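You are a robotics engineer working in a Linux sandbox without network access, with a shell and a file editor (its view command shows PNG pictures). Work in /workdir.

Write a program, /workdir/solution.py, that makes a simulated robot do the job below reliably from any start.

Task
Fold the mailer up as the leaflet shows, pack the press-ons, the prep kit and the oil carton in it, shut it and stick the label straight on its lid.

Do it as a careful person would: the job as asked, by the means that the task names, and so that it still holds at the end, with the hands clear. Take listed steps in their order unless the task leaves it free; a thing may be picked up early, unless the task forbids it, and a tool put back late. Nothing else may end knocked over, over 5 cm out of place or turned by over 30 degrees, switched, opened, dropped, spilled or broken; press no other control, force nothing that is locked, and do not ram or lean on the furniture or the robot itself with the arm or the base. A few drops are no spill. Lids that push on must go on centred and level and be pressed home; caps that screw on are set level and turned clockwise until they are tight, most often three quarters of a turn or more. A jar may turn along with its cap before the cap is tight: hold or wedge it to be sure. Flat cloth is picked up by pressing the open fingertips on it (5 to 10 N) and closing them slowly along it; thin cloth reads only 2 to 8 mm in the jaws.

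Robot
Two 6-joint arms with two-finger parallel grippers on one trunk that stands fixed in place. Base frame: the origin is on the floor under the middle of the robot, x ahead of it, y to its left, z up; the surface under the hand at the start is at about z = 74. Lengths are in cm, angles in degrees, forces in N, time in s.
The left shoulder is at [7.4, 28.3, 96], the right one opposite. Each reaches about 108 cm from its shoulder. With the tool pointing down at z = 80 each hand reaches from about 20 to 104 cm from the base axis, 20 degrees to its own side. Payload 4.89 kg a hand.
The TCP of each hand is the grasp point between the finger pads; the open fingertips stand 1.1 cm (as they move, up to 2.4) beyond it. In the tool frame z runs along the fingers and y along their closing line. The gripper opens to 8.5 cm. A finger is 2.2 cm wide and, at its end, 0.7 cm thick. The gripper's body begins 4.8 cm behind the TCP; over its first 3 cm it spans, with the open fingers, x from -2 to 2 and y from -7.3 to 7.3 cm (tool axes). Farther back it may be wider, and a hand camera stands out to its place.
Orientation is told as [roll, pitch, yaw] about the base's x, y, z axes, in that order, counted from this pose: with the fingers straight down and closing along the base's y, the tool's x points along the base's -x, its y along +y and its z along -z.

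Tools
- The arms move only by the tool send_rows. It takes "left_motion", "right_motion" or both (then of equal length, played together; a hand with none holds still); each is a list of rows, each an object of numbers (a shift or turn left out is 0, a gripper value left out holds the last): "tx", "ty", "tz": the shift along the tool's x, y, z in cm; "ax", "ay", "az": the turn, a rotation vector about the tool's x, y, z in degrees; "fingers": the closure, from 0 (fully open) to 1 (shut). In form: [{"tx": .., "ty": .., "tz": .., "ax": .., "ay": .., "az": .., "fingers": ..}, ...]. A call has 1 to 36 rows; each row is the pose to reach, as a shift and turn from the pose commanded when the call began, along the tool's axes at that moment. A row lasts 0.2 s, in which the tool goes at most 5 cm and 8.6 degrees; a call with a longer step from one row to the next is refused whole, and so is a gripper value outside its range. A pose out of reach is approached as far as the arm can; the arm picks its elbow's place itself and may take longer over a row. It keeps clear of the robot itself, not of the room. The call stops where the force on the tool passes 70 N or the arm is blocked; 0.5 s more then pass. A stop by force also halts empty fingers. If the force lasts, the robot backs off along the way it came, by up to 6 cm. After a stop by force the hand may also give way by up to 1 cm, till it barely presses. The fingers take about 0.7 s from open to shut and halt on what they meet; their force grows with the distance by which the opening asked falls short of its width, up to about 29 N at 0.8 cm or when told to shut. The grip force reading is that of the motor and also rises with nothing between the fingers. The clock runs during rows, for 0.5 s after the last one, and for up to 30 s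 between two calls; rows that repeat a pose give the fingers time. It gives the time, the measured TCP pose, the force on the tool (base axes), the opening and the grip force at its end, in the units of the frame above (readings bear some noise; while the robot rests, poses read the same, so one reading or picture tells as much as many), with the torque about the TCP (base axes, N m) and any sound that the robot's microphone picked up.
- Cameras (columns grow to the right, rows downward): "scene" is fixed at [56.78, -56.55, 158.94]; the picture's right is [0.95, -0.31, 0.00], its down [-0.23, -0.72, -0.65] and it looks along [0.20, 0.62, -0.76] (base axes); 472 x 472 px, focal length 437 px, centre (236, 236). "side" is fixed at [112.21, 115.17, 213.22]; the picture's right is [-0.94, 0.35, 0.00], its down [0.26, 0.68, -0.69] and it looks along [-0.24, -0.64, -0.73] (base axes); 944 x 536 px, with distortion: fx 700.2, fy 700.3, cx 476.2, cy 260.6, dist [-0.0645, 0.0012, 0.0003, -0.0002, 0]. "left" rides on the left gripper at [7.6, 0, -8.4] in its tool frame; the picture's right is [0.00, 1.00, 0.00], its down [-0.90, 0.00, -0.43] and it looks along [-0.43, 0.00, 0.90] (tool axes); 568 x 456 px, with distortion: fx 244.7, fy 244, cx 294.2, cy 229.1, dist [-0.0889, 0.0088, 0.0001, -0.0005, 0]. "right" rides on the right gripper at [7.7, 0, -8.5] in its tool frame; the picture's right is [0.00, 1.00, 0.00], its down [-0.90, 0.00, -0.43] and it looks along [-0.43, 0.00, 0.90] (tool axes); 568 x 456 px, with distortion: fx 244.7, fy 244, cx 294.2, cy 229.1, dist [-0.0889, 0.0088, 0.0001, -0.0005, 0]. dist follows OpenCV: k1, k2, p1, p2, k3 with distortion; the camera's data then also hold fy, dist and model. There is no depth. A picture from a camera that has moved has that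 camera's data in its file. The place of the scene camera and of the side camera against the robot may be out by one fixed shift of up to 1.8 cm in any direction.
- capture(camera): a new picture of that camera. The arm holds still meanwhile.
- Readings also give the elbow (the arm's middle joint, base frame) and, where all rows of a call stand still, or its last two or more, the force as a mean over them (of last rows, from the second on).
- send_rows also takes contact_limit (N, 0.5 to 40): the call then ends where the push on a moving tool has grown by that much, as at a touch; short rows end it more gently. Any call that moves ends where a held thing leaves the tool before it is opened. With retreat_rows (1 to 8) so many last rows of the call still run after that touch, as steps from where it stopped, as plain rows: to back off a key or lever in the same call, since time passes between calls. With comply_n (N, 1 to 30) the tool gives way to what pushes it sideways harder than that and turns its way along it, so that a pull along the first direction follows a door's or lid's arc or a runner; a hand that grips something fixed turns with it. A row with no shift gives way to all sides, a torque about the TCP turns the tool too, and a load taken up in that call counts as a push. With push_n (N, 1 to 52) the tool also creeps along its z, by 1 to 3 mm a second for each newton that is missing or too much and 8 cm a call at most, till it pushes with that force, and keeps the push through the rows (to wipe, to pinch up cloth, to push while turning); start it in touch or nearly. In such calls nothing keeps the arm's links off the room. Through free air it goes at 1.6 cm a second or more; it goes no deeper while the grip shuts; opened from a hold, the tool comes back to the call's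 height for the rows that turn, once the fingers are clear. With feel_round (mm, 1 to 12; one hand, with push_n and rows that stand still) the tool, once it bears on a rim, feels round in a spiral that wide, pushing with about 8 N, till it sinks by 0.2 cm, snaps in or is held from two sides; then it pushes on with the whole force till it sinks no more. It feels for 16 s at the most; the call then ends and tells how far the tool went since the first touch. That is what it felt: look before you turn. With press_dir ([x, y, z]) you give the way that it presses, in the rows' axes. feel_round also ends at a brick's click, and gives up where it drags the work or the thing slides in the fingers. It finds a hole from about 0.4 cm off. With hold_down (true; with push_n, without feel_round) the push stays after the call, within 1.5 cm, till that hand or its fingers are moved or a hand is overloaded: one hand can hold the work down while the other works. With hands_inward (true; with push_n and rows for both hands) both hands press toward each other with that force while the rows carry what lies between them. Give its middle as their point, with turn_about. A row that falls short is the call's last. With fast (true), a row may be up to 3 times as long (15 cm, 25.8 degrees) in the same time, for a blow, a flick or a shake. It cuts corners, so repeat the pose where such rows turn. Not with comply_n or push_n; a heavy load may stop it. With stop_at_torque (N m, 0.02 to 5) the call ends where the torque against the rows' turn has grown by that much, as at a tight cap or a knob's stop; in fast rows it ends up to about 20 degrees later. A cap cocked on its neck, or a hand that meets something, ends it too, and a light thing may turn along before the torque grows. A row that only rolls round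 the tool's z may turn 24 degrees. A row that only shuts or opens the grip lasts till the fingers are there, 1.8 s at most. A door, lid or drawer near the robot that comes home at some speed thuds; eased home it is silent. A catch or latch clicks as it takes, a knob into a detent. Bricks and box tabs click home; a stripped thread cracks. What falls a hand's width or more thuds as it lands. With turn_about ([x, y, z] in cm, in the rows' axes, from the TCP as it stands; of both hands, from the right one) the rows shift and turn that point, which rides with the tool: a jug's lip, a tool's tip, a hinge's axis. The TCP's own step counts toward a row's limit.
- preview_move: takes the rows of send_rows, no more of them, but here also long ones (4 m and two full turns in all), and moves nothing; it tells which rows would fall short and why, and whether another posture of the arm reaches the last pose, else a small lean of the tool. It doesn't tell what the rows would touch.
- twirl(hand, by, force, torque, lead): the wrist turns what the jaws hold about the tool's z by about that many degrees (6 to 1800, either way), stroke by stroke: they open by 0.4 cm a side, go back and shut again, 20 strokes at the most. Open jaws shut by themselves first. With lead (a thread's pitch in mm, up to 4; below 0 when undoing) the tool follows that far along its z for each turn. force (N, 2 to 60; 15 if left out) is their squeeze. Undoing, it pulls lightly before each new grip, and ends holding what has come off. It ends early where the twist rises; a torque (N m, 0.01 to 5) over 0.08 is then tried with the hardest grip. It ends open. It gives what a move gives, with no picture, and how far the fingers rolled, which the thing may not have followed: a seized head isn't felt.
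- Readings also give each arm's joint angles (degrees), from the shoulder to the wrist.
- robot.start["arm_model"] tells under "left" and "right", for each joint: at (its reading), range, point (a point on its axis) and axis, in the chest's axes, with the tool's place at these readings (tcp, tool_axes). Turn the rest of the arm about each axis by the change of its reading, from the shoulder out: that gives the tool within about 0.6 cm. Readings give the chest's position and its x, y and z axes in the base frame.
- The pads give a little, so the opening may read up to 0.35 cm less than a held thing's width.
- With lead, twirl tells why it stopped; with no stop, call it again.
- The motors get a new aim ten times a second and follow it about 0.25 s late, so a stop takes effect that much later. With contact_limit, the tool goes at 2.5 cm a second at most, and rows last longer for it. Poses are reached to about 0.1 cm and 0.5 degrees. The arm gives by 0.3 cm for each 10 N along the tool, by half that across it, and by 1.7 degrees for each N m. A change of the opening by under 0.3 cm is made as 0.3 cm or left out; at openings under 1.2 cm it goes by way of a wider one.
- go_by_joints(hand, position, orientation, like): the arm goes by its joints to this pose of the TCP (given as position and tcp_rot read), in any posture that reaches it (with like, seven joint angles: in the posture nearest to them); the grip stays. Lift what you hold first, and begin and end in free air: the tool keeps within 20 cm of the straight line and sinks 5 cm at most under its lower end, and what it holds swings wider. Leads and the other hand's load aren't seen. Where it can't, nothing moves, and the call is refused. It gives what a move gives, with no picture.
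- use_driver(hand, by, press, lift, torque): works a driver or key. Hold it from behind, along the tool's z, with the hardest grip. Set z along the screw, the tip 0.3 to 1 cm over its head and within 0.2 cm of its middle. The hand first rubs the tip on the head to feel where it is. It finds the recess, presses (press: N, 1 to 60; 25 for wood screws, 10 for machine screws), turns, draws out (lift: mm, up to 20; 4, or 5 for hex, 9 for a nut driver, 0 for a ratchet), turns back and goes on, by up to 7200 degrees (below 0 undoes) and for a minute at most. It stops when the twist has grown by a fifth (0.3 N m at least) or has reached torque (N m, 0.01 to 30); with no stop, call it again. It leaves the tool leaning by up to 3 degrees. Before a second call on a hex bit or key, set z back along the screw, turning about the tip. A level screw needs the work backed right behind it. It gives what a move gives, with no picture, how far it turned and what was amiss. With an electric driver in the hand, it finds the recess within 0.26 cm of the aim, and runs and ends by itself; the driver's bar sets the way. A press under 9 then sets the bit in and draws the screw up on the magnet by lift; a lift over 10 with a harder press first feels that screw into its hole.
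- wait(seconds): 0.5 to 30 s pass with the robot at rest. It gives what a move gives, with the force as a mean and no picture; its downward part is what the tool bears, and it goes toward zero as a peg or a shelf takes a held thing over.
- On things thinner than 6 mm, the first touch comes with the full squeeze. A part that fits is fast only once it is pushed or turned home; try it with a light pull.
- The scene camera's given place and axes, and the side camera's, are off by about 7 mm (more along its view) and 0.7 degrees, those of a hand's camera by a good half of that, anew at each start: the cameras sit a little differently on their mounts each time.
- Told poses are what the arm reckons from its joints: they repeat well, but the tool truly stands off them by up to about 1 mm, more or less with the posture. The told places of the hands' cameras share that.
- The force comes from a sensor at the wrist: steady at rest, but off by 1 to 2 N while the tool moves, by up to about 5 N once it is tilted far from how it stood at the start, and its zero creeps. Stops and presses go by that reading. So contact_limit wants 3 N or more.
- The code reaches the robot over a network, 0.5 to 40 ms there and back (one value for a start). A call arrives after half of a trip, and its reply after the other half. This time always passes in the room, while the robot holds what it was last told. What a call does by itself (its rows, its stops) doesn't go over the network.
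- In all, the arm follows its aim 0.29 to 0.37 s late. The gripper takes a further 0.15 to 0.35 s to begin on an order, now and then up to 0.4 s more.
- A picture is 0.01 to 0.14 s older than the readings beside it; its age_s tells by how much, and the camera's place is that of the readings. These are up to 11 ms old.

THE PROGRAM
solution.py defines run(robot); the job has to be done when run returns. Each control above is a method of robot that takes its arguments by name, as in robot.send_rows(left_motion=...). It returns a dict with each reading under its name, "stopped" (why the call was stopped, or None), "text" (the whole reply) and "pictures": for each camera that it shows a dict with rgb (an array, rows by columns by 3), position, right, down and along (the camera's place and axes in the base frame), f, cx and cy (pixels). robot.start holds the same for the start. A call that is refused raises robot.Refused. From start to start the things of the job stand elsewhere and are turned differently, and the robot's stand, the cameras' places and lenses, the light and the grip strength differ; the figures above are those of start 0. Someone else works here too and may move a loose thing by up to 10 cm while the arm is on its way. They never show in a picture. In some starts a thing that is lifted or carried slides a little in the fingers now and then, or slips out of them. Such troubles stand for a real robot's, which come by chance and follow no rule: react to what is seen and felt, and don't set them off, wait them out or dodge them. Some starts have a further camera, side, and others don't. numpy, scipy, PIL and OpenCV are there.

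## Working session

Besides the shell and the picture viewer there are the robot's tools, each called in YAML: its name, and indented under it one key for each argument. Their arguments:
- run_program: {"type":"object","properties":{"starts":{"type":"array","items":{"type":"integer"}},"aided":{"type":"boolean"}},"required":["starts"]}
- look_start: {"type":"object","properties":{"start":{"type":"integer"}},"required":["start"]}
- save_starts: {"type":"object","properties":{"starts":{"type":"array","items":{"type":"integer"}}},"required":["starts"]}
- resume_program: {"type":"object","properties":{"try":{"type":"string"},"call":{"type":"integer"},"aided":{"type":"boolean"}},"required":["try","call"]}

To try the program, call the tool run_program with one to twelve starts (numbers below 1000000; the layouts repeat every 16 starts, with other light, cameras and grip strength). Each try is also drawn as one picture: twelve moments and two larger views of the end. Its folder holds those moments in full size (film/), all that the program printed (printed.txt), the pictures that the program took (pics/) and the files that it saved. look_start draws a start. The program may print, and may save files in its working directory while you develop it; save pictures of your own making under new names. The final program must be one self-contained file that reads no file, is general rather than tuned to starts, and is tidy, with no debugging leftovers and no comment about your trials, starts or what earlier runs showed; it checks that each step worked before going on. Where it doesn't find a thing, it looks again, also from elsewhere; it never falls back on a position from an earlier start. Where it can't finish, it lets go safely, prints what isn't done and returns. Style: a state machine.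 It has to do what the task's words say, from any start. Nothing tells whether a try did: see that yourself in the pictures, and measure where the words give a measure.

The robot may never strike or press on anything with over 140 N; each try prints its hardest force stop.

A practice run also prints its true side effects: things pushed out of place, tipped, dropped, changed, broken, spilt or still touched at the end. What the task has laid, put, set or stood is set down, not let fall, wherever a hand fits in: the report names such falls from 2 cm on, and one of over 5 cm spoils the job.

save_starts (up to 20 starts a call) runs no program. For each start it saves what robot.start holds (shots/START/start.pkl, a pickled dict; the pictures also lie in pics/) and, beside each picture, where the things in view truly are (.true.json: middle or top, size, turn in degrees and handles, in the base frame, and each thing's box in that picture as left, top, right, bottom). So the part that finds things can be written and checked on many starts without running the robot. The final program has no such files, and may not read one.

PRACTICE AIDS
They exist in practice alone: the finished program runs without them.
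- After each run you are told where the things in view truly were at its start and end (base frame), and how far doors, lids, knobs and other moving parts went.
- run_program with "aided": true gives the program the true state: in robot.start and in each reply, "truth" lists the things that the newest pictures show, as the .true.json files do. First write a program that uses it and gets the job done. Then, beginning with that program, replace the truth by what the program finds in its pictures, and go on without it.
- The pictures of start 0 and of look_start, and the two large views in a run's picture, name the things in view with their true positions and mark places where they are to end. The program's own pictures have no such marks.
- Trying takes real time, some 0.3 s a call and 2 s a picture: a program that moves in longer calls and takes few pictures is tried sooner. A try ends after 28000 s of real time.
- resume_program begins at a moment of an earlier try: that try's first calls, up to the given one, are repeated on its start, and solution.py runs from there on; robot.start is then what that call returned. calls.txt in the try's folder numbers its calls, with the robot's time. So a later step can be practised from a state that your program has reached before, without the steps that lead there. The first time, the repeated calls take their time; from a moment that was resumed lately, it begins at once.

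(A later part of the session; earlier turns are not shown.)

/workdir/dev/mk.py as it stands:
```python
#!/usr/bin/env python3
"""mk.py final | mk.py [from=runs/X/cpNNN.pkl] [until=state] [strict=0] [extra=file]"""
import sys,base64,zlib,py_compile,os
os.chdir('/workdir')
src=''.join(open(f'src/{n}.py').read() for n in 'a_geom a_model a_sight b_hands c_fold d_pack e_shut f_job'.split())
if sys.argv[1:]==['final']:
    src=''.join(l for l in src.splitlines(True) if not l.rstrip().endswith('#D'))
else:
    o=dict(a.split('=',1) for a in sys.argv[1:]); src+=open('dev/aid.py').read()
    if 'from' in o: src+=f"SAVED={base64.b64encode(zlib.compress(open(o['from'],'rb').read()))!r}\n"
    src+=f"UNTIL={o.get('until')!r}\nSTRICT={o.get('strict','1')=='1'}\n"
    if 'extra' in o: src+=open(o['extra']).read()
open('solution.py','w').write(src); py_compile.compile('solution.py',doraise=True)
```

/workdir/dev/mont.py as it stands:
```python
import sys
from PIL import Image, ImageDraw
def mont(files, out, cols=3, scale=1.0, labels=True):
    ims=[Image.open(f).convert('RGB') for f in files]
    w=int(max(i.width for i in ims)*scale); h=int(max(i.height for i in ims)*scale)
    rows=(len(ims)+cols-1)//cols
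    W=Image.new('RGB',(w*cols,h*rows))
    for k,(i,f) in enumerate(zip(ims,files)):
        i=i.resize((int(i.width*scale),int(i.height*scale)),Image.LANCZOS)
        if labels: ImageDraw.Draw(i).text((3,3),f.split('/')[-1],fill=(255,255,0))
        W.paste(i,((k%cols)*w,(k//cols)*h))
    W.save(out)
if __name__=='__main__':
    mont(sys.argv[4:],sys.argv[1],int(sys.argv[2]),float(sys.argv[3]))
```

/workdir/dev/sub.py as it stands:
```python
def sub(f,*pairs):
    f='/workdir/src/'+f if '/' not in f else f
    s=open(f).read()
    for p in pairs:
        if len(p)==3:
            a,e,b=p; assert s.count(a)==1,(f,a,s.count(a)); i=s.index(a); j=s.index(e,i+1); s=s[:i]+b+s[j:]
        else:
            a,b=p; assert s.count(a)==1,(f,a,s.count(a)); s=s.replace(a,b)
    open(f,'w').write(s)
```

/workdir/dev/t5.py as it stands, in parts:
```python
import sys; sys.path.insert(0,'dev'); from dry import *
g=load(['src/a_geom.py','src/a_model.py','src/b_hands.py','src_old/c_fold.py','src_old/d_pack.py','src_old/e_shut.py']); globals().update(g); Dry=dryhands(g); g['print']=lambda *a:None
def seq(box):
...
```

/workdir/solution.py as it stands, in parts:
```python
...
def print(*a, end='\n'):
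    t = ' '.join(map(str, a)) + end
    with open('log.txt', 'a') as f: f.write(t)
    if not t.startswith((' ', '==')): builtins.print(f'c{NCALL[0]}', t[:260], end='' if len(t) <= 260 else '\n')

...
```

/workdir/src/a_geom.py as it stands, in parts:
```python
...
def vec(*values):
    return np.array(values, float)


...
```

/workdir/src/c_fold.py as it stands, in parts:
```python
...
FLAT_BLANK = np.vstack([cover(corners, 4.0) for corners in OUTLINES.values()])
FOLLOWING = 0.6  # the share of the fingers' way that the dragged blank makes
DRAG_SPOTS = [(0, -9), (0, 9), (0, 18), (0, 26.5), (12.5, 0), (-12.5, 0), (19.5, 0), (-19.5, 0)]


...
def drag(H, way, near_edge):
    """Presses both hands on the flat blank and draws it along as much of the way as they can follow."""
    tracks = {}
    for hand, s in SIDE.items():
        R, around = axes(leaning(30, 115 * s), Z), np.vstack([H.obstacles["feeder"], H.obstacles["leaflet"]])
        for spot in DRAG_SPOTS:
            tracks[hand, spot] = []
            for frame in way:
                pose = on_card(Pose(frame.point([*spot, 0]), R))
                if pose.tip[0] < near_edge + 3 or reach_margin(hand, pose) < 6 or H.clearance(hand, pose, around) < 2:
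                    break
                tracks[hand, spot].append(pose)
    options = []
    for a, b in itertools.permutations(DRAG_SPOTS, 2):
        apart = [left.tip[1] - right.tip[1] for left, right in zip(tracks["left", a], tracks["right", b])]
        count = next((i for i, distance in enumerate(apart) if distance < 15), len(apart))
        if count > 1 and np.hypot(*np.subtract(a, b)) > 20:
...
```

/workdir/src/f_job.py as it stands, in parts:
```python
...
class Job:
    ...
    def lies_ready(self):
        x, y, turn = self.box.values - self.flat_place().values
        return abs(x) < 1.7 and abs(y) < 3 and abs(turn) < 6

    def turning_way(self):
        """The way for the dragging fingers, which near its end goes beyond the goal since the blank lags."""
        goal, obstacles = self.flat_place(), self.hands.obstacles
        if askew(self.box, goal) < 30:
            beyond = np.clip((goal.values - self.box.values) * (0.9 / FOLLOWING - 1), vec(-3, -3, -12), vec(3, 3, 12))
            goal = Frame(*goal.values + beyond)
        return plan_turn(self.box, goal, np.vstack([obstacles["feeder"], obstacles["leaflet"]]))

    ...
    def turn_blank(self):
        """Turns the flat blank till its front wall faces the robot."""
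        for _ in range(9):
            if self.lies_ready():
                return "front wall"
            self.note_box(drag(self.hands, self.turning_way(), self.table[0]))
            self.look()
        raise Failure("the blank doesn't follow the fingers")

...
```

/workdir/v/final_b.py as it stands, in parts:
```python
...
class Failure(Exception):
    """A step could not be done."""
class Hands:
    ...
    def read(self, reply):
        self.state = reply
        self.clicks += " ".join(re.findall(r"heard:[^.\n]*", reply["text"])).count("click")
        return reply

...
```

run_program:
  starts: [217,222]
  aided: true

```text
start 217: the program ran to its end; ended at 359 s after 156 calls; force stops 0; side effects: none; picture: runs/072_start217/film.png
truly, at the start (base frame, cm): mailer middle [72.0, -7.0, 74.1], turned 33.0 degrees; press-ons middle [65.9, 33.5, 74.8], turned -52.0 degrees; mailer inside top [71.8, -6.7, 74.3], turned 33.0 degrees; prep kit middle [67.7, 44.9, 74.8], turned -33.0 degrees; oil carton middle [85.4, 34.3, 74.9], turned -14.0 degrees; label middle [70.5, -40.8, 81.5], turned -58.0 degrees; mailer left inner wall middle [55.4, -17.7, 74.1], turned to 0.0 degrees (shut 90.0, open 0.0); mailer left wall top middle [58.4, -15.8, 74.1], turned to 0.0 degrees (shut 90.0, open 0.0); mailer left outer wall middle [61.4, -13.8, 74.1], turned to -0.0 degrees (shut 90.0, open 0.0); mailer tuck flap middle [57.6, 15.5, 74.1], turned to -0.0 degrees (shut 90.0, open 0.0); mailer left front ear middle [67.1, -20.9, 74.1], turned to -0.0 degrees (shut 90.0, open 0.0); mailer left back ear middle [57.4, -5.7, 74.1], turned to 0.0 degrees (shut 90.0, open 0.0); mailer right lid wing middle [71.2, 14.0, 74.1], turned to 0.0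 degrees (shut 90.0, open 0.0); mailer lid middle [62.3, 8.2, 74.1], turned to -0.0 degrees (shut 90.0, open 0.0); mailer left lid wing middle [53.3, 2.6, 74.1], turned to 0.0 degrees (shut 90.0, open 0.0); label feeder middle [72.8, -39.3, 77.7], turned -58.0 degrees
truly, at the end (base frame, cm): mailer middle [62.8, 0.4, 74.2], turned -93.0 degrees; press-ons middle [52.4, 40.2, 74.8], turned -52.0 degrees; mailer inside top [63.2, 0.3, 74.3], turned -93.0 degrees; prep kit middle [67.7, 44.9, 74.8], turned -33.0 degrees; oil carton middle [86.3, 38.1, 74.9], turned -14.0 degrees; label middle [70.5, -40.8, 81.5], turned -58.0 degrees; mailer right lid wing middle [68.3, -10.5, 86.5], turned to 1.0 degrees (shut 90.0, open 0.0); mailer left lid wing middle [69.4, 10.7, 86.5], turned to -1.2 degrees (shut 90.0, open 0.0); mailer tuck flap middle [68.8, 0.1, 95.0], turned to 0.2 degrees (shut 90.0, open 0.0); mailer lid middle [68.8, 0.1, 86.4], turned to 0.8 degrees (shut 90.0, open 0.0); mailer right back ear middle [69.1, -11.4, 77.3], turned to -20.1 degrees (shut 90.0, open 0.0); mailer left back ear middle [70.2, 11.5, 77.2], turned to -20.0 degrees (shut 90.0, open 0.0); mailer left front ear middle [56.5, 12.3, 77.1], turned to 0.0 degrees (shut 90.0, open 0.0); mailer right front ear middle [55.4, -10.9, 77.1], turned to 0.1 degrees (shut 90.0, open 0.0); mailer left inner wall middle [63.7, 20.1, 74.2], turned to -0.0 degrees (shut 90.0, open 0.0); mailer left wall top middle [63.5, 16.5, 74.2], turned to 0.4 degrees (shut 90.0, open 0.0)
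truly, parts that move: mailer left inner wall turns from 90 (shut) to 0 (open) degrees: 0 at the start, 0 to 0 on the way, -0 at the end; mailer left wall top turns from 90 (shut) to 0 (open) degrees: 0 at the start, -0.1 to 0.6 on the way, 0.4 at the end; mailer left outer wall turns from 90 (shut) to 0 (open) degrees: -0 at the start, -0.1 to 0.2 on the way, 0 at the end; mailer tuck flap turns from 90 (shut) to 0 (open) degrees: -0 at the start, -0 to 0.2 on the way, 0.2 at the end; mailer left front ear turns from 90 (shut) to 0 (open) degrees: -0 at the start, -0 to 0.1 on the way, 0 at the end; mailer left back ear turns from 90 (shut) to 0 (open) degrees: 0 at the start, -45.1 to 0.3 on the way, -20 at the end; mailer right lid wing turns from 90 (shut) to 0 (open) degrees: 0 at the start, 0 to 1.1 on the way, 1 at the end; mailer lid turns from 90 (shut) to 0 (open) degrees: -0 at the start, -0 to 9.5 on the way, 0.8 at the end

start 222: the program ran to its end; ended at 460 s after 190 calls; force stops 0; side effects: none; picture: runs/072_start222/film.png
truly, at the start (base frame, cm): mailer middle [71.0, -3.0, 74.1], turned 106.0 degrees; press-ons middle [47.7, 40.2, 74.8], turned -155.0 degrees; mailer inside top [70.7, -3.1, 74.3], turned 106.0 degrees; prep kit middle [51.3, 18.4, 74.8], turned -69.0 degrees; oil carton middle [67.3, 31.0, 74.9], turned 162.0 degrees; label middle [59.5, -28.1, 81.5], turned -111.0 degrees; mailer left lid wing middle [56.4, -18.1, 74.1], turned to 0.0 degrees (shut 90.0, open 0.0); mailer lid middle [53.6, -7.9, 74.1], turned to -0.0 degrees (shut 90.0, open 0.0); label feeder middle [62.1, -29.1, 77.7], turned -111.0 degrees; mailer tuck flap middle [45.3, -10.2, 74.1], turned to -0.0 degrees (shut 90.0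, open 0.0); mailer left back ear middle [65.5, -16.6, 74.1], turned to 0.0 degrees (shut 90.0, open 0.0); mailer back wall middle [62.2, -5.4, 74.1], turned to -0.0 degrees (shut 90.0, open 0.0); mailer right lid wing middle [50.7, 2.3, 74.1], turned to 0.0 degrees (shut 90.0, open 0.0); mailer left outer wall middle [74.5, -15.1, 74.1], turned to -0.0 degrees (shut 90.0, open 0.0); mailer left wall top middle [75.4, -18.5, 74.1], turned to 0.0 degrees (shut 90.0, open 0.0); mailer left inner wall middle [76.4, -21.9, 74.1], turned to 0.0 degrees (shut 90.0, open 0.0)
truly, at the end (base frame, cm): mailer middle [53.0, 18.8, 74.2], turned -92.0 degrees; press-ons middle [86.8, 57.5, 74.8], turned -155.0 degrees; mailer inside top [53.4, 18.8, 74.3], turned -92.0 degrees; prep kit middle [41.0, 51.7, 74.8], turned -90.0 degrees; oil carton middle [70.9, 55.6, 74.9], turned 161.0 degrees; label middle [59.5, -28.1, 81.5], turned -111.0 degrees; mailer right lid wing middle [58.5, 8.0, 86.5], turned to 1.0 degrees (shut 90.0, open 0.0); mailer left lid wing middle [59.1, 29.3, 86.5], turned to 0.3 degrees (shut 90.0, open 0.0); mailer tuck flap middle [58.7, 18.7, 95.0], turned to 0.2 degrees (shut 90.0, open 0.0); mailer lid middle [58.8, 18.7, 86.4], turned to 0.8 degrees (shut 90.0, open 0.0); mailer right back ear middle [59.6, 7.2, 77.3], turned to -22.9 degrees (shut 90.0, open 0.0); mailer left back ear middle [60.2, 30.0, 77.3], turned to -22.5 degrees (shut 90.0, open 0.0); mailer left front ear middle [46.5, 30.6, 77.1], turned to 0.6 degrees (shut 90.0, open 0.0); mailer right front ear middle [45.8, 7.4, 77.1], turned to 0.1 degrees (shut 90.0, open 0.0); mailer left inner wall middle [53.5, 38.5, 74.2], turned to 0.1 degrees (shut 90.0, open 0.0); mailer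 left wall top middle [53.4, 35.0, 74.2], turned to -0.1 degrees (shut 90.0, open 0.0)
truly, parts that move: mailer left lid wing turns from 90 (shut) to 0 (open) degrees: 0 at the start, 0 to 0.4 on the way, 0.3 at the end; mailer lid turns from 90 (shut) to 0 (open) degrees: -0 at the start, -0.1 to 9.8 on the way, 0.8 at the end; mailer tuck flap turns from 90 (shut) to 0 (open) degrees: -0 at the start, -0 to 0.2 on the way, 0.2 at the end; mailer left back ear turns from 90 (shut) to 0 (open) degrees: 0 at the start, -46.6 to 0.3 on the way, -22.5 at the end; mailer back wall turns from 90 (shut) to 0 (open) degrees: -0 at the start, -0 to 153.3 on the way, 89.9 at the end; mailer right lid wing turns from 90 (shut) to 0 (open) degrees: 0 at the start, 0 to 1 on the way, 1 at the end; mailer left outer wall turns from 90 (shut) to 0 (open) degrees: -0 at the start, -0 to 0.1 on the way, 0.1 at the end; mailer left wall top turns from 90 (shut) to 0 (open) degrees: 0 at the start, -0.5 to 0.4 on the way, -0.1 at the end
```

```bash
cd /workdir; for s in 217 222; do awk '/^== turn blank/{f=1} f' runs/072_start$s/log.txt | sed -E "s/'left': //; s/'right': //" | cut -c1-170; done
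```

```text
== turn blank c48 t=81
 [dragged 21/22 {(0, 26.5), (12.5, 0)}] c55 L[81.2,3.1,74.6] F[-1,9,14] w0.00 R[56.0,-12.2,74.8] F[5,-1,12] w0.00 
 look c60 [ 56.7  -7.4 -33.8] err(0.05,0.05,0.2) q0.85
 [dragged 11/11 {(0, 18), (19.5, 0)}] c66 L[72.3,1.2,74.8] F[0,6,9] w0.00 R[54.5,-18.6,74.8] F[6,-2,10] w0.00 
 look c71 [ 53.7  -3.7 -68.6] err(0.07,0.03,-0.6) q0.87
 [dragged 7/7 {(-12.5, 0), (19.5, 0)}] c77 L[56.8,15.5,74.8] F[-4,-1,12] w0.00 R[51.1,-16.0,74.8] F[5,-3,11] w0.00 
 look c82 [ 54.5   1.4 -90.1] err(0.00,0.04,-0.1) q0.88
== front wall c82 t=174
 [edge] c88 R[3.5,-12.8,-2.3] F[1,0,-1] w0.00 off[0.0,-0.0]0 fw=0
 [edge up] c89 R[3.5,-12.4,-1.3] F[0,-8,-1] w0.00 off[0.0,0.2]0 fw=9
 [edge up] c90 R[3.5,-12.1,-0.2] F[3,-10,-2] w0.00 off[0.0,0.3]0 fw=19
 [edge up] c91 R[3.5,-11.6,0.9] F[2,-9,0] w0.00 off[0.0,0.3]0 fw=30
 [edge up] c92 R[3.5,-10.7,1.8] F[-1,-5,-1] w0.00 off[0.0,0.3]0 fw=42
 [edge up] c93 R[3.5,-9.6,2.3] F[1,-5,1] w0.00 off[0.0,0.3]0 fw=55
 [over] c95 R[3.5,-4.2,3.6] F[0,-3,3] w0.00 off[0.0,0.3]0 fw=127 lfe=0 rfe=0
 look c101 [ 54.7   1.5 -89.8] err(0.05,0.08,0.2) q0.87 front=73/73
== back wall c101 t=216
 look c111 [ 62.7   1.  -90.1] err(0.00,0.07,-0.1) q0.88 front=73/73 back=0/-0
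 [pinned] c123 L[-5.6,25.4,1.3] F[-3,0,0] w0.00 R[-2.0,-0.0,0.4] F[-1,-5,26] w0.00 off[0.6,0.1]-3 bw=7 fw=73 lid=5
 [stage2] c133 L[-6.1,-4.7,15.4] F[-5,0,2] w0.00 off[0.7,0.2]-3 lid=7
 look c141 [ 62.9   0.4 -93.2] err(0.03,0.10,-0.2) q0.88 front=72/73 back=72/71 lid=1/1
 [overfold] c148 L[-6.0,2.2,3.1] F[1,4,16] w0.00 off[0.0,-0.1]0 bw=153 lbe=-45 rbe=-45
 look c156 [ 62.8   0.5 -92.9] err(0.03,0.06,0.1) q0.83 front=72/73 back=89/89 lid=1/1
== ears c156 t=359
== turn blank c59 t=111
 [dragged 20/44 {(12.5, 0), (-12.5, 0)}] c66 L[45.6,31.9,74.8] F[3,4,13] w0.00 R[61.5,12.5,74.8] F[-2,-4,11] w0.00 
 look c71 [ 57.3  19.9 128. ] err(0.11,-0.15,0.0) q0.83
 [dragged 14/25 {(0, -9), (0, 18)}] c77 L[45.8,30.8,74.8] F[5,2,12] w0.00 R[56.7,6.1,74.7] F[-4,-4,12] w0.00 
 look c82 [ 52.8  23.7 171.2] err(0.11,-0.03,0.2) q0.81
 [dragged 18/18 {(-19.5, 0), (0, 26.5)}] c89 L[44.7,38.7,74.8] F[4,2,12] w0.00 R[71.3,19.0,74.7] F[0,-5,12] w0.00 
 look c94 [  42.4   22.  -108.5] err(0.14,-0.14,0.5) q0.77
 [dragged 4/6 {(-19.5, 0), (0, 26.5)}] c100 L[45.1,39.0,74.7] F[3,5,12] w0.00 R[70.9,18.3,74.7] F[-1,-5,11] w0.00 
 look c105 [ 43.7  20.6 -98.3] err(0.10,-0.12,0.7) q0.79
 [dragged 4/4 {(0, 9), (19.5, 0)}] c111 L[54.0,19.0,74.7] F[-6,4,13] w0.00 R[46.5,-1.2,74.8] F[-6,0,12] w0.00 
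 look c116 [ 45.3  19.4 -93. ] err(0.16,-0.11,-0.0) q0.80
== front wall c116 t=272
 [edge] c122 R[3.5,-12.8,-2.3] F[1,0,0] w0.00 off[-0.1,-0.1]0 fw=0
 [edge up] c123 R[3.5,-12.4,-1.3] F[4,-8,-2] w0.00 off[-0.1,0.1]0 fw=9
 [edge up] c124 R[3.5,-12.1,-0.3] F[1,-8,-2] w0.00 off[-0.1,0.1]0 fw=19
 [edge up] c125 R[3.5,-11.6,0.9] F[5,-9,0] w0.00 off[-0.1,0.1]0 fw=30
 [edge up] c126 R[3.5,-10.8,1.8] F[2,-7,0] w0.00 off[-0.1,0.1]0 fw=41
 [edge up] c127 R[3.5,-9.6,2.3] F[1,-5,0] w0.00 off[-0.1,0.1]0 fw=54
 [over] c129 R[3.5,-4.3,3.6] F[-1,-4,2] w0.00 off[-0.1,0.1]0 fw=126 lfe=1 rfe=0
 look c135 [ 45.5  19.4 -92.4] err(0.12,-0.09,0.6) q0.83 front=73/73
== back wall c135 t=314
 look c145 [ 53.1  19.1 -89.3] err(0.09,-0.14,0.7) q0.83 front=72/72 back=0/-0
 [pinned] c157 L[-5.7,25.4,1.4] F[-3,-1,-2] w0.00 R[-2.0,0.0,0.3] F[3,-4,25] w0.00 off[0.2,0.1]-3 bw=8 fw=73 lid=5
 [stage2] c167 L[-5.9,-4.7,15.5] F[-3,-1,-1] w0.00 off[0.3,0.0]-3 lid=6
 look c175 [ 53.2  18.7 -91.5] err(0.07,-0.14,0.5) q0.85 front=72/73 back=66/67 lid=5/1
 [overfold] c182 L[-6.0,2.1,3.1] F[3,3,18] w0.00 off[-0.1,-0.2]-1 bw=153 lbe=-47 rbe=-48
 look c190 [ 53.1  18.7 -91.1] err(0.09,-0.12,0.9) q0.76 front=72/73 back=90/90 lid=1/1
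== ears c190 t=460
```

```bash
cd /workdir && cat runs/068_start222/printed.txt; sed -n 60,150p runs/068_start222/calls.txt | cut -c1-150 | awk 'NR%1==0' | head -30; ls runs/068_start222/pics | grep left.png | tr '\n' ' '
```

```text
turn blank: the blank doesn't follow the fingers
pack: the fingers missed the prep kit
pack: stopped in row 5 (left hand): the held thing left the tool; the commanded pose is now the measured one
The mailer is folded, packed, shut and labelled.
60 115.8 s send_rows
61 117.9 s send_rows
62 122.5 s send_rows
63 124.5 s send_rows
64 126.0 s send_rows
65 133.1 s send_rows
66 134.2 s send_rows
67 139.3 s send_rows
68 144.6 s send_rows
69 144.6 s capture
70 144.7 s capture
71 149.5 s send_rows
72 151.3 s send_rows
73 155.8 s send_rows
74 157.8 s send_rows
75 159.3 s send_rows
76 165.8 s send_rows
77 166.8 s send_rows
78 172.0 s send_rows
79 176.5 s send_rows
80 176.5 s capture
81 176.6 s capture
82 181.3 s send_rows
83 183.3 s send_rows
84 187.8 s send_rows
85 189.9 s send_rows
86 191.3 s send_rows
87 199.2 s send_rows
88 200.7 s send_rows
89 201.8 s send_rows
000_left.png 003_left.png 008_left.png 013_left.png 016_left.png 019_left.png 030_left.png 044_left.png 059_left.png 075_left.png 090_left.png 104_left.png 119_left.png 132_left.png 145_left.png 157_left.png 170_left.png 182_left.png 195_left.png 199_left.png 203_left.png 215_left.png 236_left.png 247_left.png 287_left.png 297_left.png 321_left.png 344_left.png 376_left.png 402_left.png 405_left.png 420_left.png 424_left.png 432_left.png 435_left.png 437_left.png 448_left.png 452_left.png 457_left.png 461_left.png 471_left.png 474_left.png 489_left.png 499_left.png 502_left.png 517_left.png 533_left.png 550_left.png 576_left.png 586_left.png 615_left.png 
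```

```bash
cd /workdir && P=runs/068_start222/pics; python dev/mont.py v/m.png 4 0.6 $P/{090,104,119,132,145,157,170,182,195,203,215,236}_left.png
```

```text
(no output)
```

View /workdir/v/m.png

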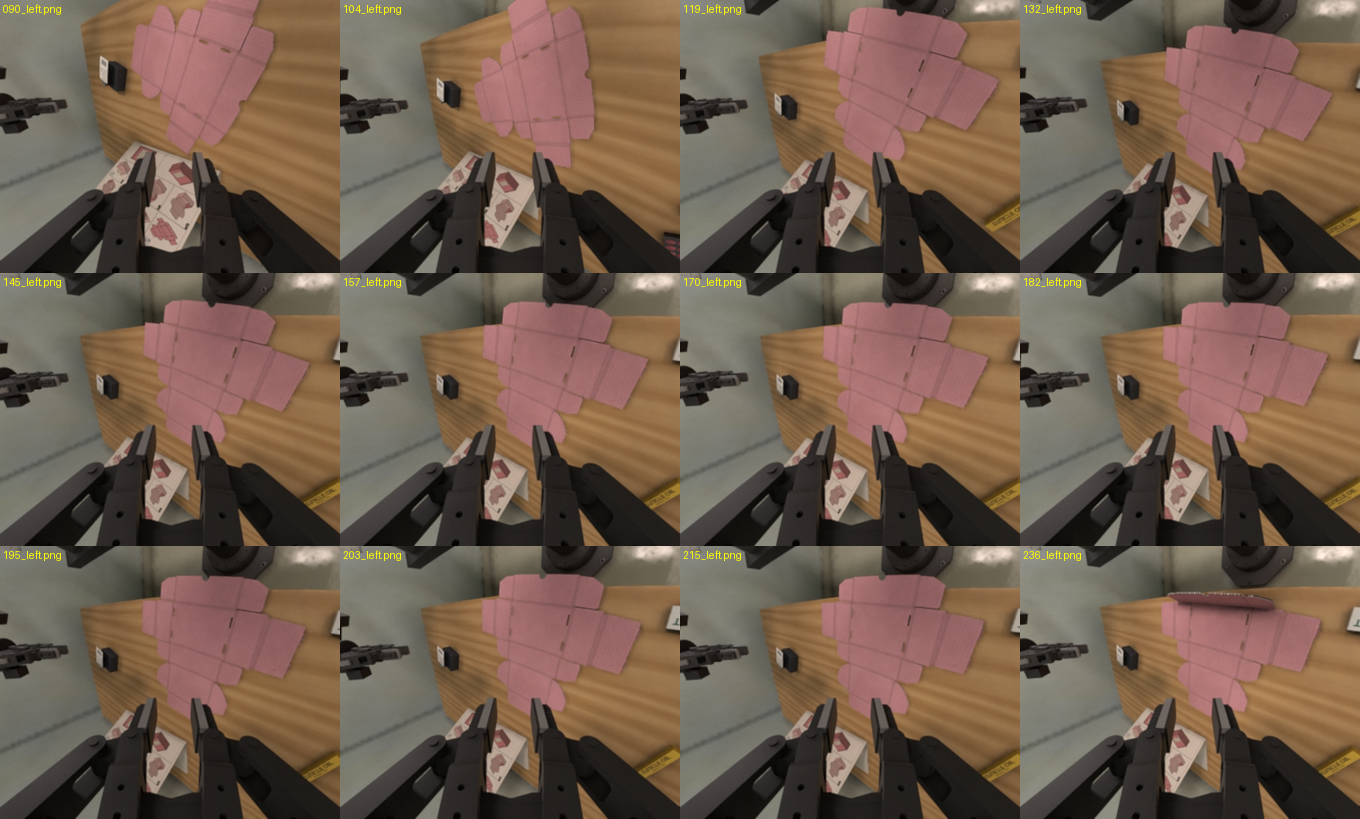

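```bash
cd /workdir && cat > /tmp/e.py <<'EOF'
exec(open('dev/sub.py').read())
sub('c_fold.py',
('''FOLLOWING = 0.6  # the share of the fingers' way that the dragged blank makes
''','''FOLLOWING = 0.6  # the share of the fingers' way that the dragged blank makes
LONGEST_DRAG = 14  # frames; on a longer way the fingers slide off the blank
'''),
('''            for frame in way:
                pose = on_card''','''            for frame in way[:LONGEST_DRAG]:
                pose = on_card'''))
sub('f_job.py',
('''            beyond = np.clip((goal.values - self.box.values) * (0.9 / FOLLOWING - 1), vec(-3, -3, -12), vec(3, 3, 12))
''','''            beyond = np.clip((goal.values - self.box.values) * vec(0.5, 0.5, 1.0), vec(-3, -3, -12), vec(3, 3, 12))
'''),
('''        for _ in range(9):
            if self.lies_ready():''','''        for _ in range(14):
            if self.lies_ready():'''))
EOF
python /tmp/e.py && cat > v/half.py <<'EOF'

_prs, _n = pin_right_side, [0]
def pin_right_side(H, box):
    _n[0] += 1
    if _n[0] == 1: raise Failure("forced")
    return _prs(H, box)
EOF
python dev/mk.py from=runs/072_start217/cp101.pkl until=ears strict=0 extra=v/half.py && echo ok
```

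```text
ok
```

resume_program:
  try: "072_start217"
  call: 101
  aided: true

```text
start 217: the program ran to its end; ended at 390 s after 75 calls; force stops 0; side effects: none; picture: runs/073_start217/film.png
truly, at the start (base frame, cm): mailer middle [72.0, -7.0, 74.1], turned 33.0 degrees; press-ons middle [65.9, 33.5, 74.8], turned -52.0 degrees; mailer inside top [71.8, -6.7, 74.3], turned 33.0 degrees; prep kit middle [67.7, 44.9, 74.8], turned -33.0 degrees; oil carton middle [85.4, 34.3, 74.9], turned -14.0 degrees; label middle [70.5, -40.8, 81.5], turned -58.0 degrees; mailer left inner wall middle [55.4, -17.7, 74.1], turned to 0.0 degrees (shut 90.0, open 0.0); mailer left wall top middle [58.4, -15.8, 74.1], turned to 0.0 degrees (shut 90.0, open 0.0); mailer left outer wall middle [61.4, -13.8, 74.1], turned to -0.0 degrees (shut 90.0, open 0.0); mailer tuck flap middle [57.6, 15.5, 74.1], turned to -0.0 degrees (shut 90.0, open 0.0); mailer left front ear middle [67.1, -20.9, 74.1], turned to -0.0 degrees (shut 90.0, open 0.0); mailer left back ear middle [57.4, -5.7, 74.1], turned to 0.0 degrees (shut 90.0, open 0.0); mailer right lid wing middle [71.2, 14.0, 74.1], turned to 0.0 degrees (shut 90.0, open 0.0); mailer lid middle [62.3, 8.2, 74.1], turned to -0.0 degrees (shut 90.0, open 0.0); mailer left lid wing middle [53.3, 2.6, 74.1], turned to 0.0 degrees (shut 90.0, open 0.0); label feeder middle [72.8, -39.3, 77.7], turned -58.0 degrees
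truly, at the end (base frame, cm): mailer middle [62.7, 0.0, 74.2], turned -95.0 degrees; press-ons middle [52.4, 40.2, 74.8], turned -52.0 degrees; mailer inside top [63.1, -0.1, 74.3], turned -95.0 degrees; prep kit middle [67.7, 44.9, 74.8], turned -33.0 degrees; oil carton middle [86.3, 38.1, 74.9], turned -14.0 degrees; label middle [70.5, -40.8, 81.5], turned -58.0 degrees; mailer right lid wing middle [67.8, -11.1, 86.5], turned to 1.0 degrees (shut 90.0, open 0.0); mailer left lid wing middle [69.7, 10.0, 86.5], turned to 0.2 degrees (shut 90.0, open 0.0); mailer tuck flap middle [68.9, -0.5, 95.0], turned to 0.2 degrees (shut 90.0, open 0.0); mailer lid middle [68.8, -0.5, 86.4], turned to 0.8 degrees (shut 90.0, open 0.0); mailer right back ear middle [68.6, -12.0, 77.3], turned to -20.4 degrees (shut 90.0, open 0.0); mailer left back ear middle [70.6, 10.8, 77.2], turned to -20.4 degrees (shut 90.0, open 0.0); mailer left front ear middle [57.0, 12.2, 77.1], turned to 0.0 degrees (shut 90.0, open 0.0); mailer left inner wall middle [64.5, 19.6, 74.2], turned to -0.1 degrees (shut 90.0, open 0.0); mailer left wall top middle [64.2, 16.1, 74.2], turned to 0.3 degrees (shut 90.0, open 0.0); mailer right front ear middle [54.9, -11.0, 77.1], turned to 0.1 degrees (shut 90.0, open 0.0)
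truly, parts that move: mailer left inner wall turns from 90 (shut) to 0 (open) degrees: 0 at the start, -0.1 to 0 on the way, -0.1 at the end; mailer left wall top turns from 90 (shut) to 0 (open) degrees: 0 at the start, -0.1 to 0.6 on the way, 0.3 at the end; mailer left outer wall turns from 90 (shut) to 0 (open) degrees: -0 at the start, -0.1 to 0.2 on the way, 0 at the end; mailer tuck flap turns from 90 (shut) to 0 (open) degrees: -0 at the start, -0 to 0.2 on the way, 0.2 at the end; mailer left front ear turns from 90 (shut) to 0 (open) degrees: -0 at the start, -0 to 0.1 on the way, 0 at the end; mailer left back ear turns from 90 (shut) to 0 (open) degrees: 0 at the start, -46.1 to 0.3 on the way, -20.4 at the end; mailer right lid wing turns from 90 (shut) to 0 (open) degrees: 0 at the start, 0 to 1 on the way, 1 at the end; mailer lid turns from 90 (shut) to 0 (open) degrees: -0 at the start, -0 to 9.3 on the way, 0.8 at the end
c128 back wall: forced
```

```bash
cd /workdir && cut -c1-170 runs/073_start217/log.txt
```

```text
== back wall c101 t=216
 look c111 [ 62.7   1.  -90.2] err(0.01,0.06,-0.2) q0.89 front=73/73 back=0/-0
 [pinned] c123 L[-5.6,25.3,1.4] F[-3,0,0] w0.00 R[-2.0,0.0,0.4] F[0,-5,26] w0.00 off[0.5,0.2]-2 bw=7 fw=73 lid=5
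back wall: forced
 [failed] c128 L[-6.0,22.6,9.1] F[-2,-1,1] w0.00 R[3.7,0.0,10.5] F[-1,0,0] w0.00 off[0.6,0.2]-3 bw=34 fw=73
== back wall c135 t=284
 look c139 [ 63.    0.1 -95.6] err(0.07,0.09,-0.6) q0.86 front=73/73 back=30/33 lid=9/0
 [pinned] c144 L[-6.0,23.8,6.9] F[-2,-1,1] w0.00 R[-2.0,-0.0,0.4] F[0,-5,26] w0.00 off[0.1,0.0]1 bw=33 fw=73
 [stage2] c153 L[-5.9,-4.7,15.7] F[-1,0,2] w0.00 off[0.1,-0.1]1 lid=7
 look c161 [ 62.9   0.  -95.7] err(0.01,0.03,-0.7) q0.90 front=72/73 back=67/66 lid=2/1
 [overfold] c168 L[-5.9,2.0,3.1] F[0,4,18] w0.00 off[0.1,-0.2]1 bw=153 lbe=-46 rbe=-46
 look c176 [ 62.8   0.  -95.2] err(0.07,0.04,-0.2) q0.83 front=72/73 back=90/89 lid=-0/1
== ears c176 t=390
```

```bash
cd /workdir; python dev/mk.py final && cp solution.py v/final_c.py && awk 'length>120' solution.py | wc -l; grep -nE "#D|say\(|dump\(|TRUTH|seen\(" solution.py; python - <<'EOF'
import ast,re,collections
s=open('/workdir/solution.py').read(); t=ast.parse(s)
names=[n.name for n in ast.walk(t) if isinstance(n,(ast.FunctionDef,ast.ClassDef))]+[x.id for n in t.body if isinstance(n,ast.Assign) for tt in n.targets for x in ast.walk(tt) if isinstance(x,ast.Name)]
print([n for n in names if len(re.findall(r'\b'+n+r'\b',s))<2 and not n.startswith('__')], len(s.splitlines()))
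EOF
diff v/final_b.py solution.py | head -120
```

```text
0
587:    def edge_seen(angle):
['run'] 1908
831a832
> LONGEST_DRAG = 14  # frames; on a longer way the fingers slide off the blank
900c901
<             for frame in way:
---
>             for frame in way[:LONGEST_DRAG]:
986,988c987,994
< def raise_back_wall(H, box, front):
<     """Gets a finger under the tuck and swings the lid up, which folds the back wall."""
<     R, pinch = from_side(-1, 55), wall_pinch(2.5, front, 20, -1)
---
> def unpin_right(H):
>     H.lift("right", 3)
>     H.withdraw("right", 10)
> 
> 
> def raise_back_wall(H, box, front, slope):
>     """Gets a finger under the tuck and swings the lid up from its `slope`, which folds the back wall."""
>     R, pinch, start = from_side(-1, 55), wall_pinch(2.5, front, 20, -1), max(slope - 8, 14)
993,998c999,1008
<     take_card(H, "right", box.pose(pinch))
<     H.move("right", box.pose(rolled(pinch, -1, 11, 23)), step=1.0)
<     H.travel("left", box.pose(Pose([-10.6, 25.4, 1.4], R)), 14)
<     H.move("left", box.pose(Pose([-5.6, 25.4, 1.4], R)), step=1.5)
<     H.move("right", box.pose(rolled(pinch, -1, 1, 23)), step=1.0)
<     leave_card(H, "right")
---
>     if slope < 20:
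>         take_card(H, "right", box.pose(pinch))
>         H.move("right", box.pose(rolled(pinch, -1, 11, 23)), step=1.0)
>         H.travel("left", box.pose(Pose([-10.6, 25.4, 1.4], R)), 14)
>         H.move("left", box.pose(Pose([-5.6, 25.4, 1.4], R)), step=1.5)
>         H.move("right", box.pose(rolled(pinch, -1, 1, 23)), step=1.0)
>         leave_card(H, "right")
>     else:
>         H.travel("left", behind_tuck([start])[0].moved(box.R @ (-5 * X)), 14)
>         H.move("left", behind_tuck([start]), step=1.5)
1000c1010
<     H.move("left", behind_tuck(np.linspace(14, 78, 10)), step=1.2, stay=10)
---
>     H.move("left", behind_tuck(np.linspace(start, 78, 10)), step=1.2, stay=10)
1002,1003c1012
<     H.lift("right", 3)
<     H.withdraw("right", 10)
---
>     unpin_right(H)
1007a1017
>     unpin_right(H)
1017,1019c1027,1030
<     aside = box.R @ (-11 * X)
<     H.travel("left", behind(start).moved(aside), 14)
<     H.move("left", behind(start), step=2.0)
---
>     aside, past_ear = box.R @ (-11 * X), box.R @ (1.5 * Y)
>     pin_right_side(H, box)
>     H.travel("left", behind(start).moved(aside + past_ear), 14)
>     H.move("left", [behind(start).moved(past_ear), behind(start)], step=2.0)
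1022,1024c1033,1034
<     H.glide("left", H.aim["left"].moved(aside))
<     H.lift("right", 3)
<     H.withdraw("right", 8)
---
>     H.glide("left", H.aim["left"].moved(aside + past_ear))
>     unpin_right(H)
1519c1529
<             beyond = np.clip((goal.values - self.box.values) * (0.9 / FOLLOWING - 1), vec(-3, -3, -12), vec(3, 3, 12))
---
>             beyond = np.clip((goal.values - self.box.values) * vec(0.5, 0.5, 1.0), vec(-3, -3, -12), vec(3, 3, 12))
1654c1664
<         for _ in range(9):
---
>         for _ in range(14):
1674c1684
<         if self.folds["back"] < 72:
---
>         if self.folds["back"] < 80:
1676,1681c1686,1691
<             if self.folds["back"] < 45:
<                 raise_back_wall(H, self.box, self.folds["front"])
<                 self.note_box(self.box, back=67)
<             else:
<                 pin_right_side(H, self.box)
<             overfold_back_wall(H, self.box, self.folds["back"] - 6)
---
>         if self.folds["back"] < 58:
>             raise_back_wall(H, self.box, self.folds["front"], self.folds["back"] + self.folds["lid"] * 2 / 3)
>             self.note_box(self.box, back=67)
>             self.look("front", "back", "lid")
>         if 58 <= self.folds["back"] < 80:
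>             overfold_back_wall(H, self.box, max(self.folds["back"] - 6, 61))
```

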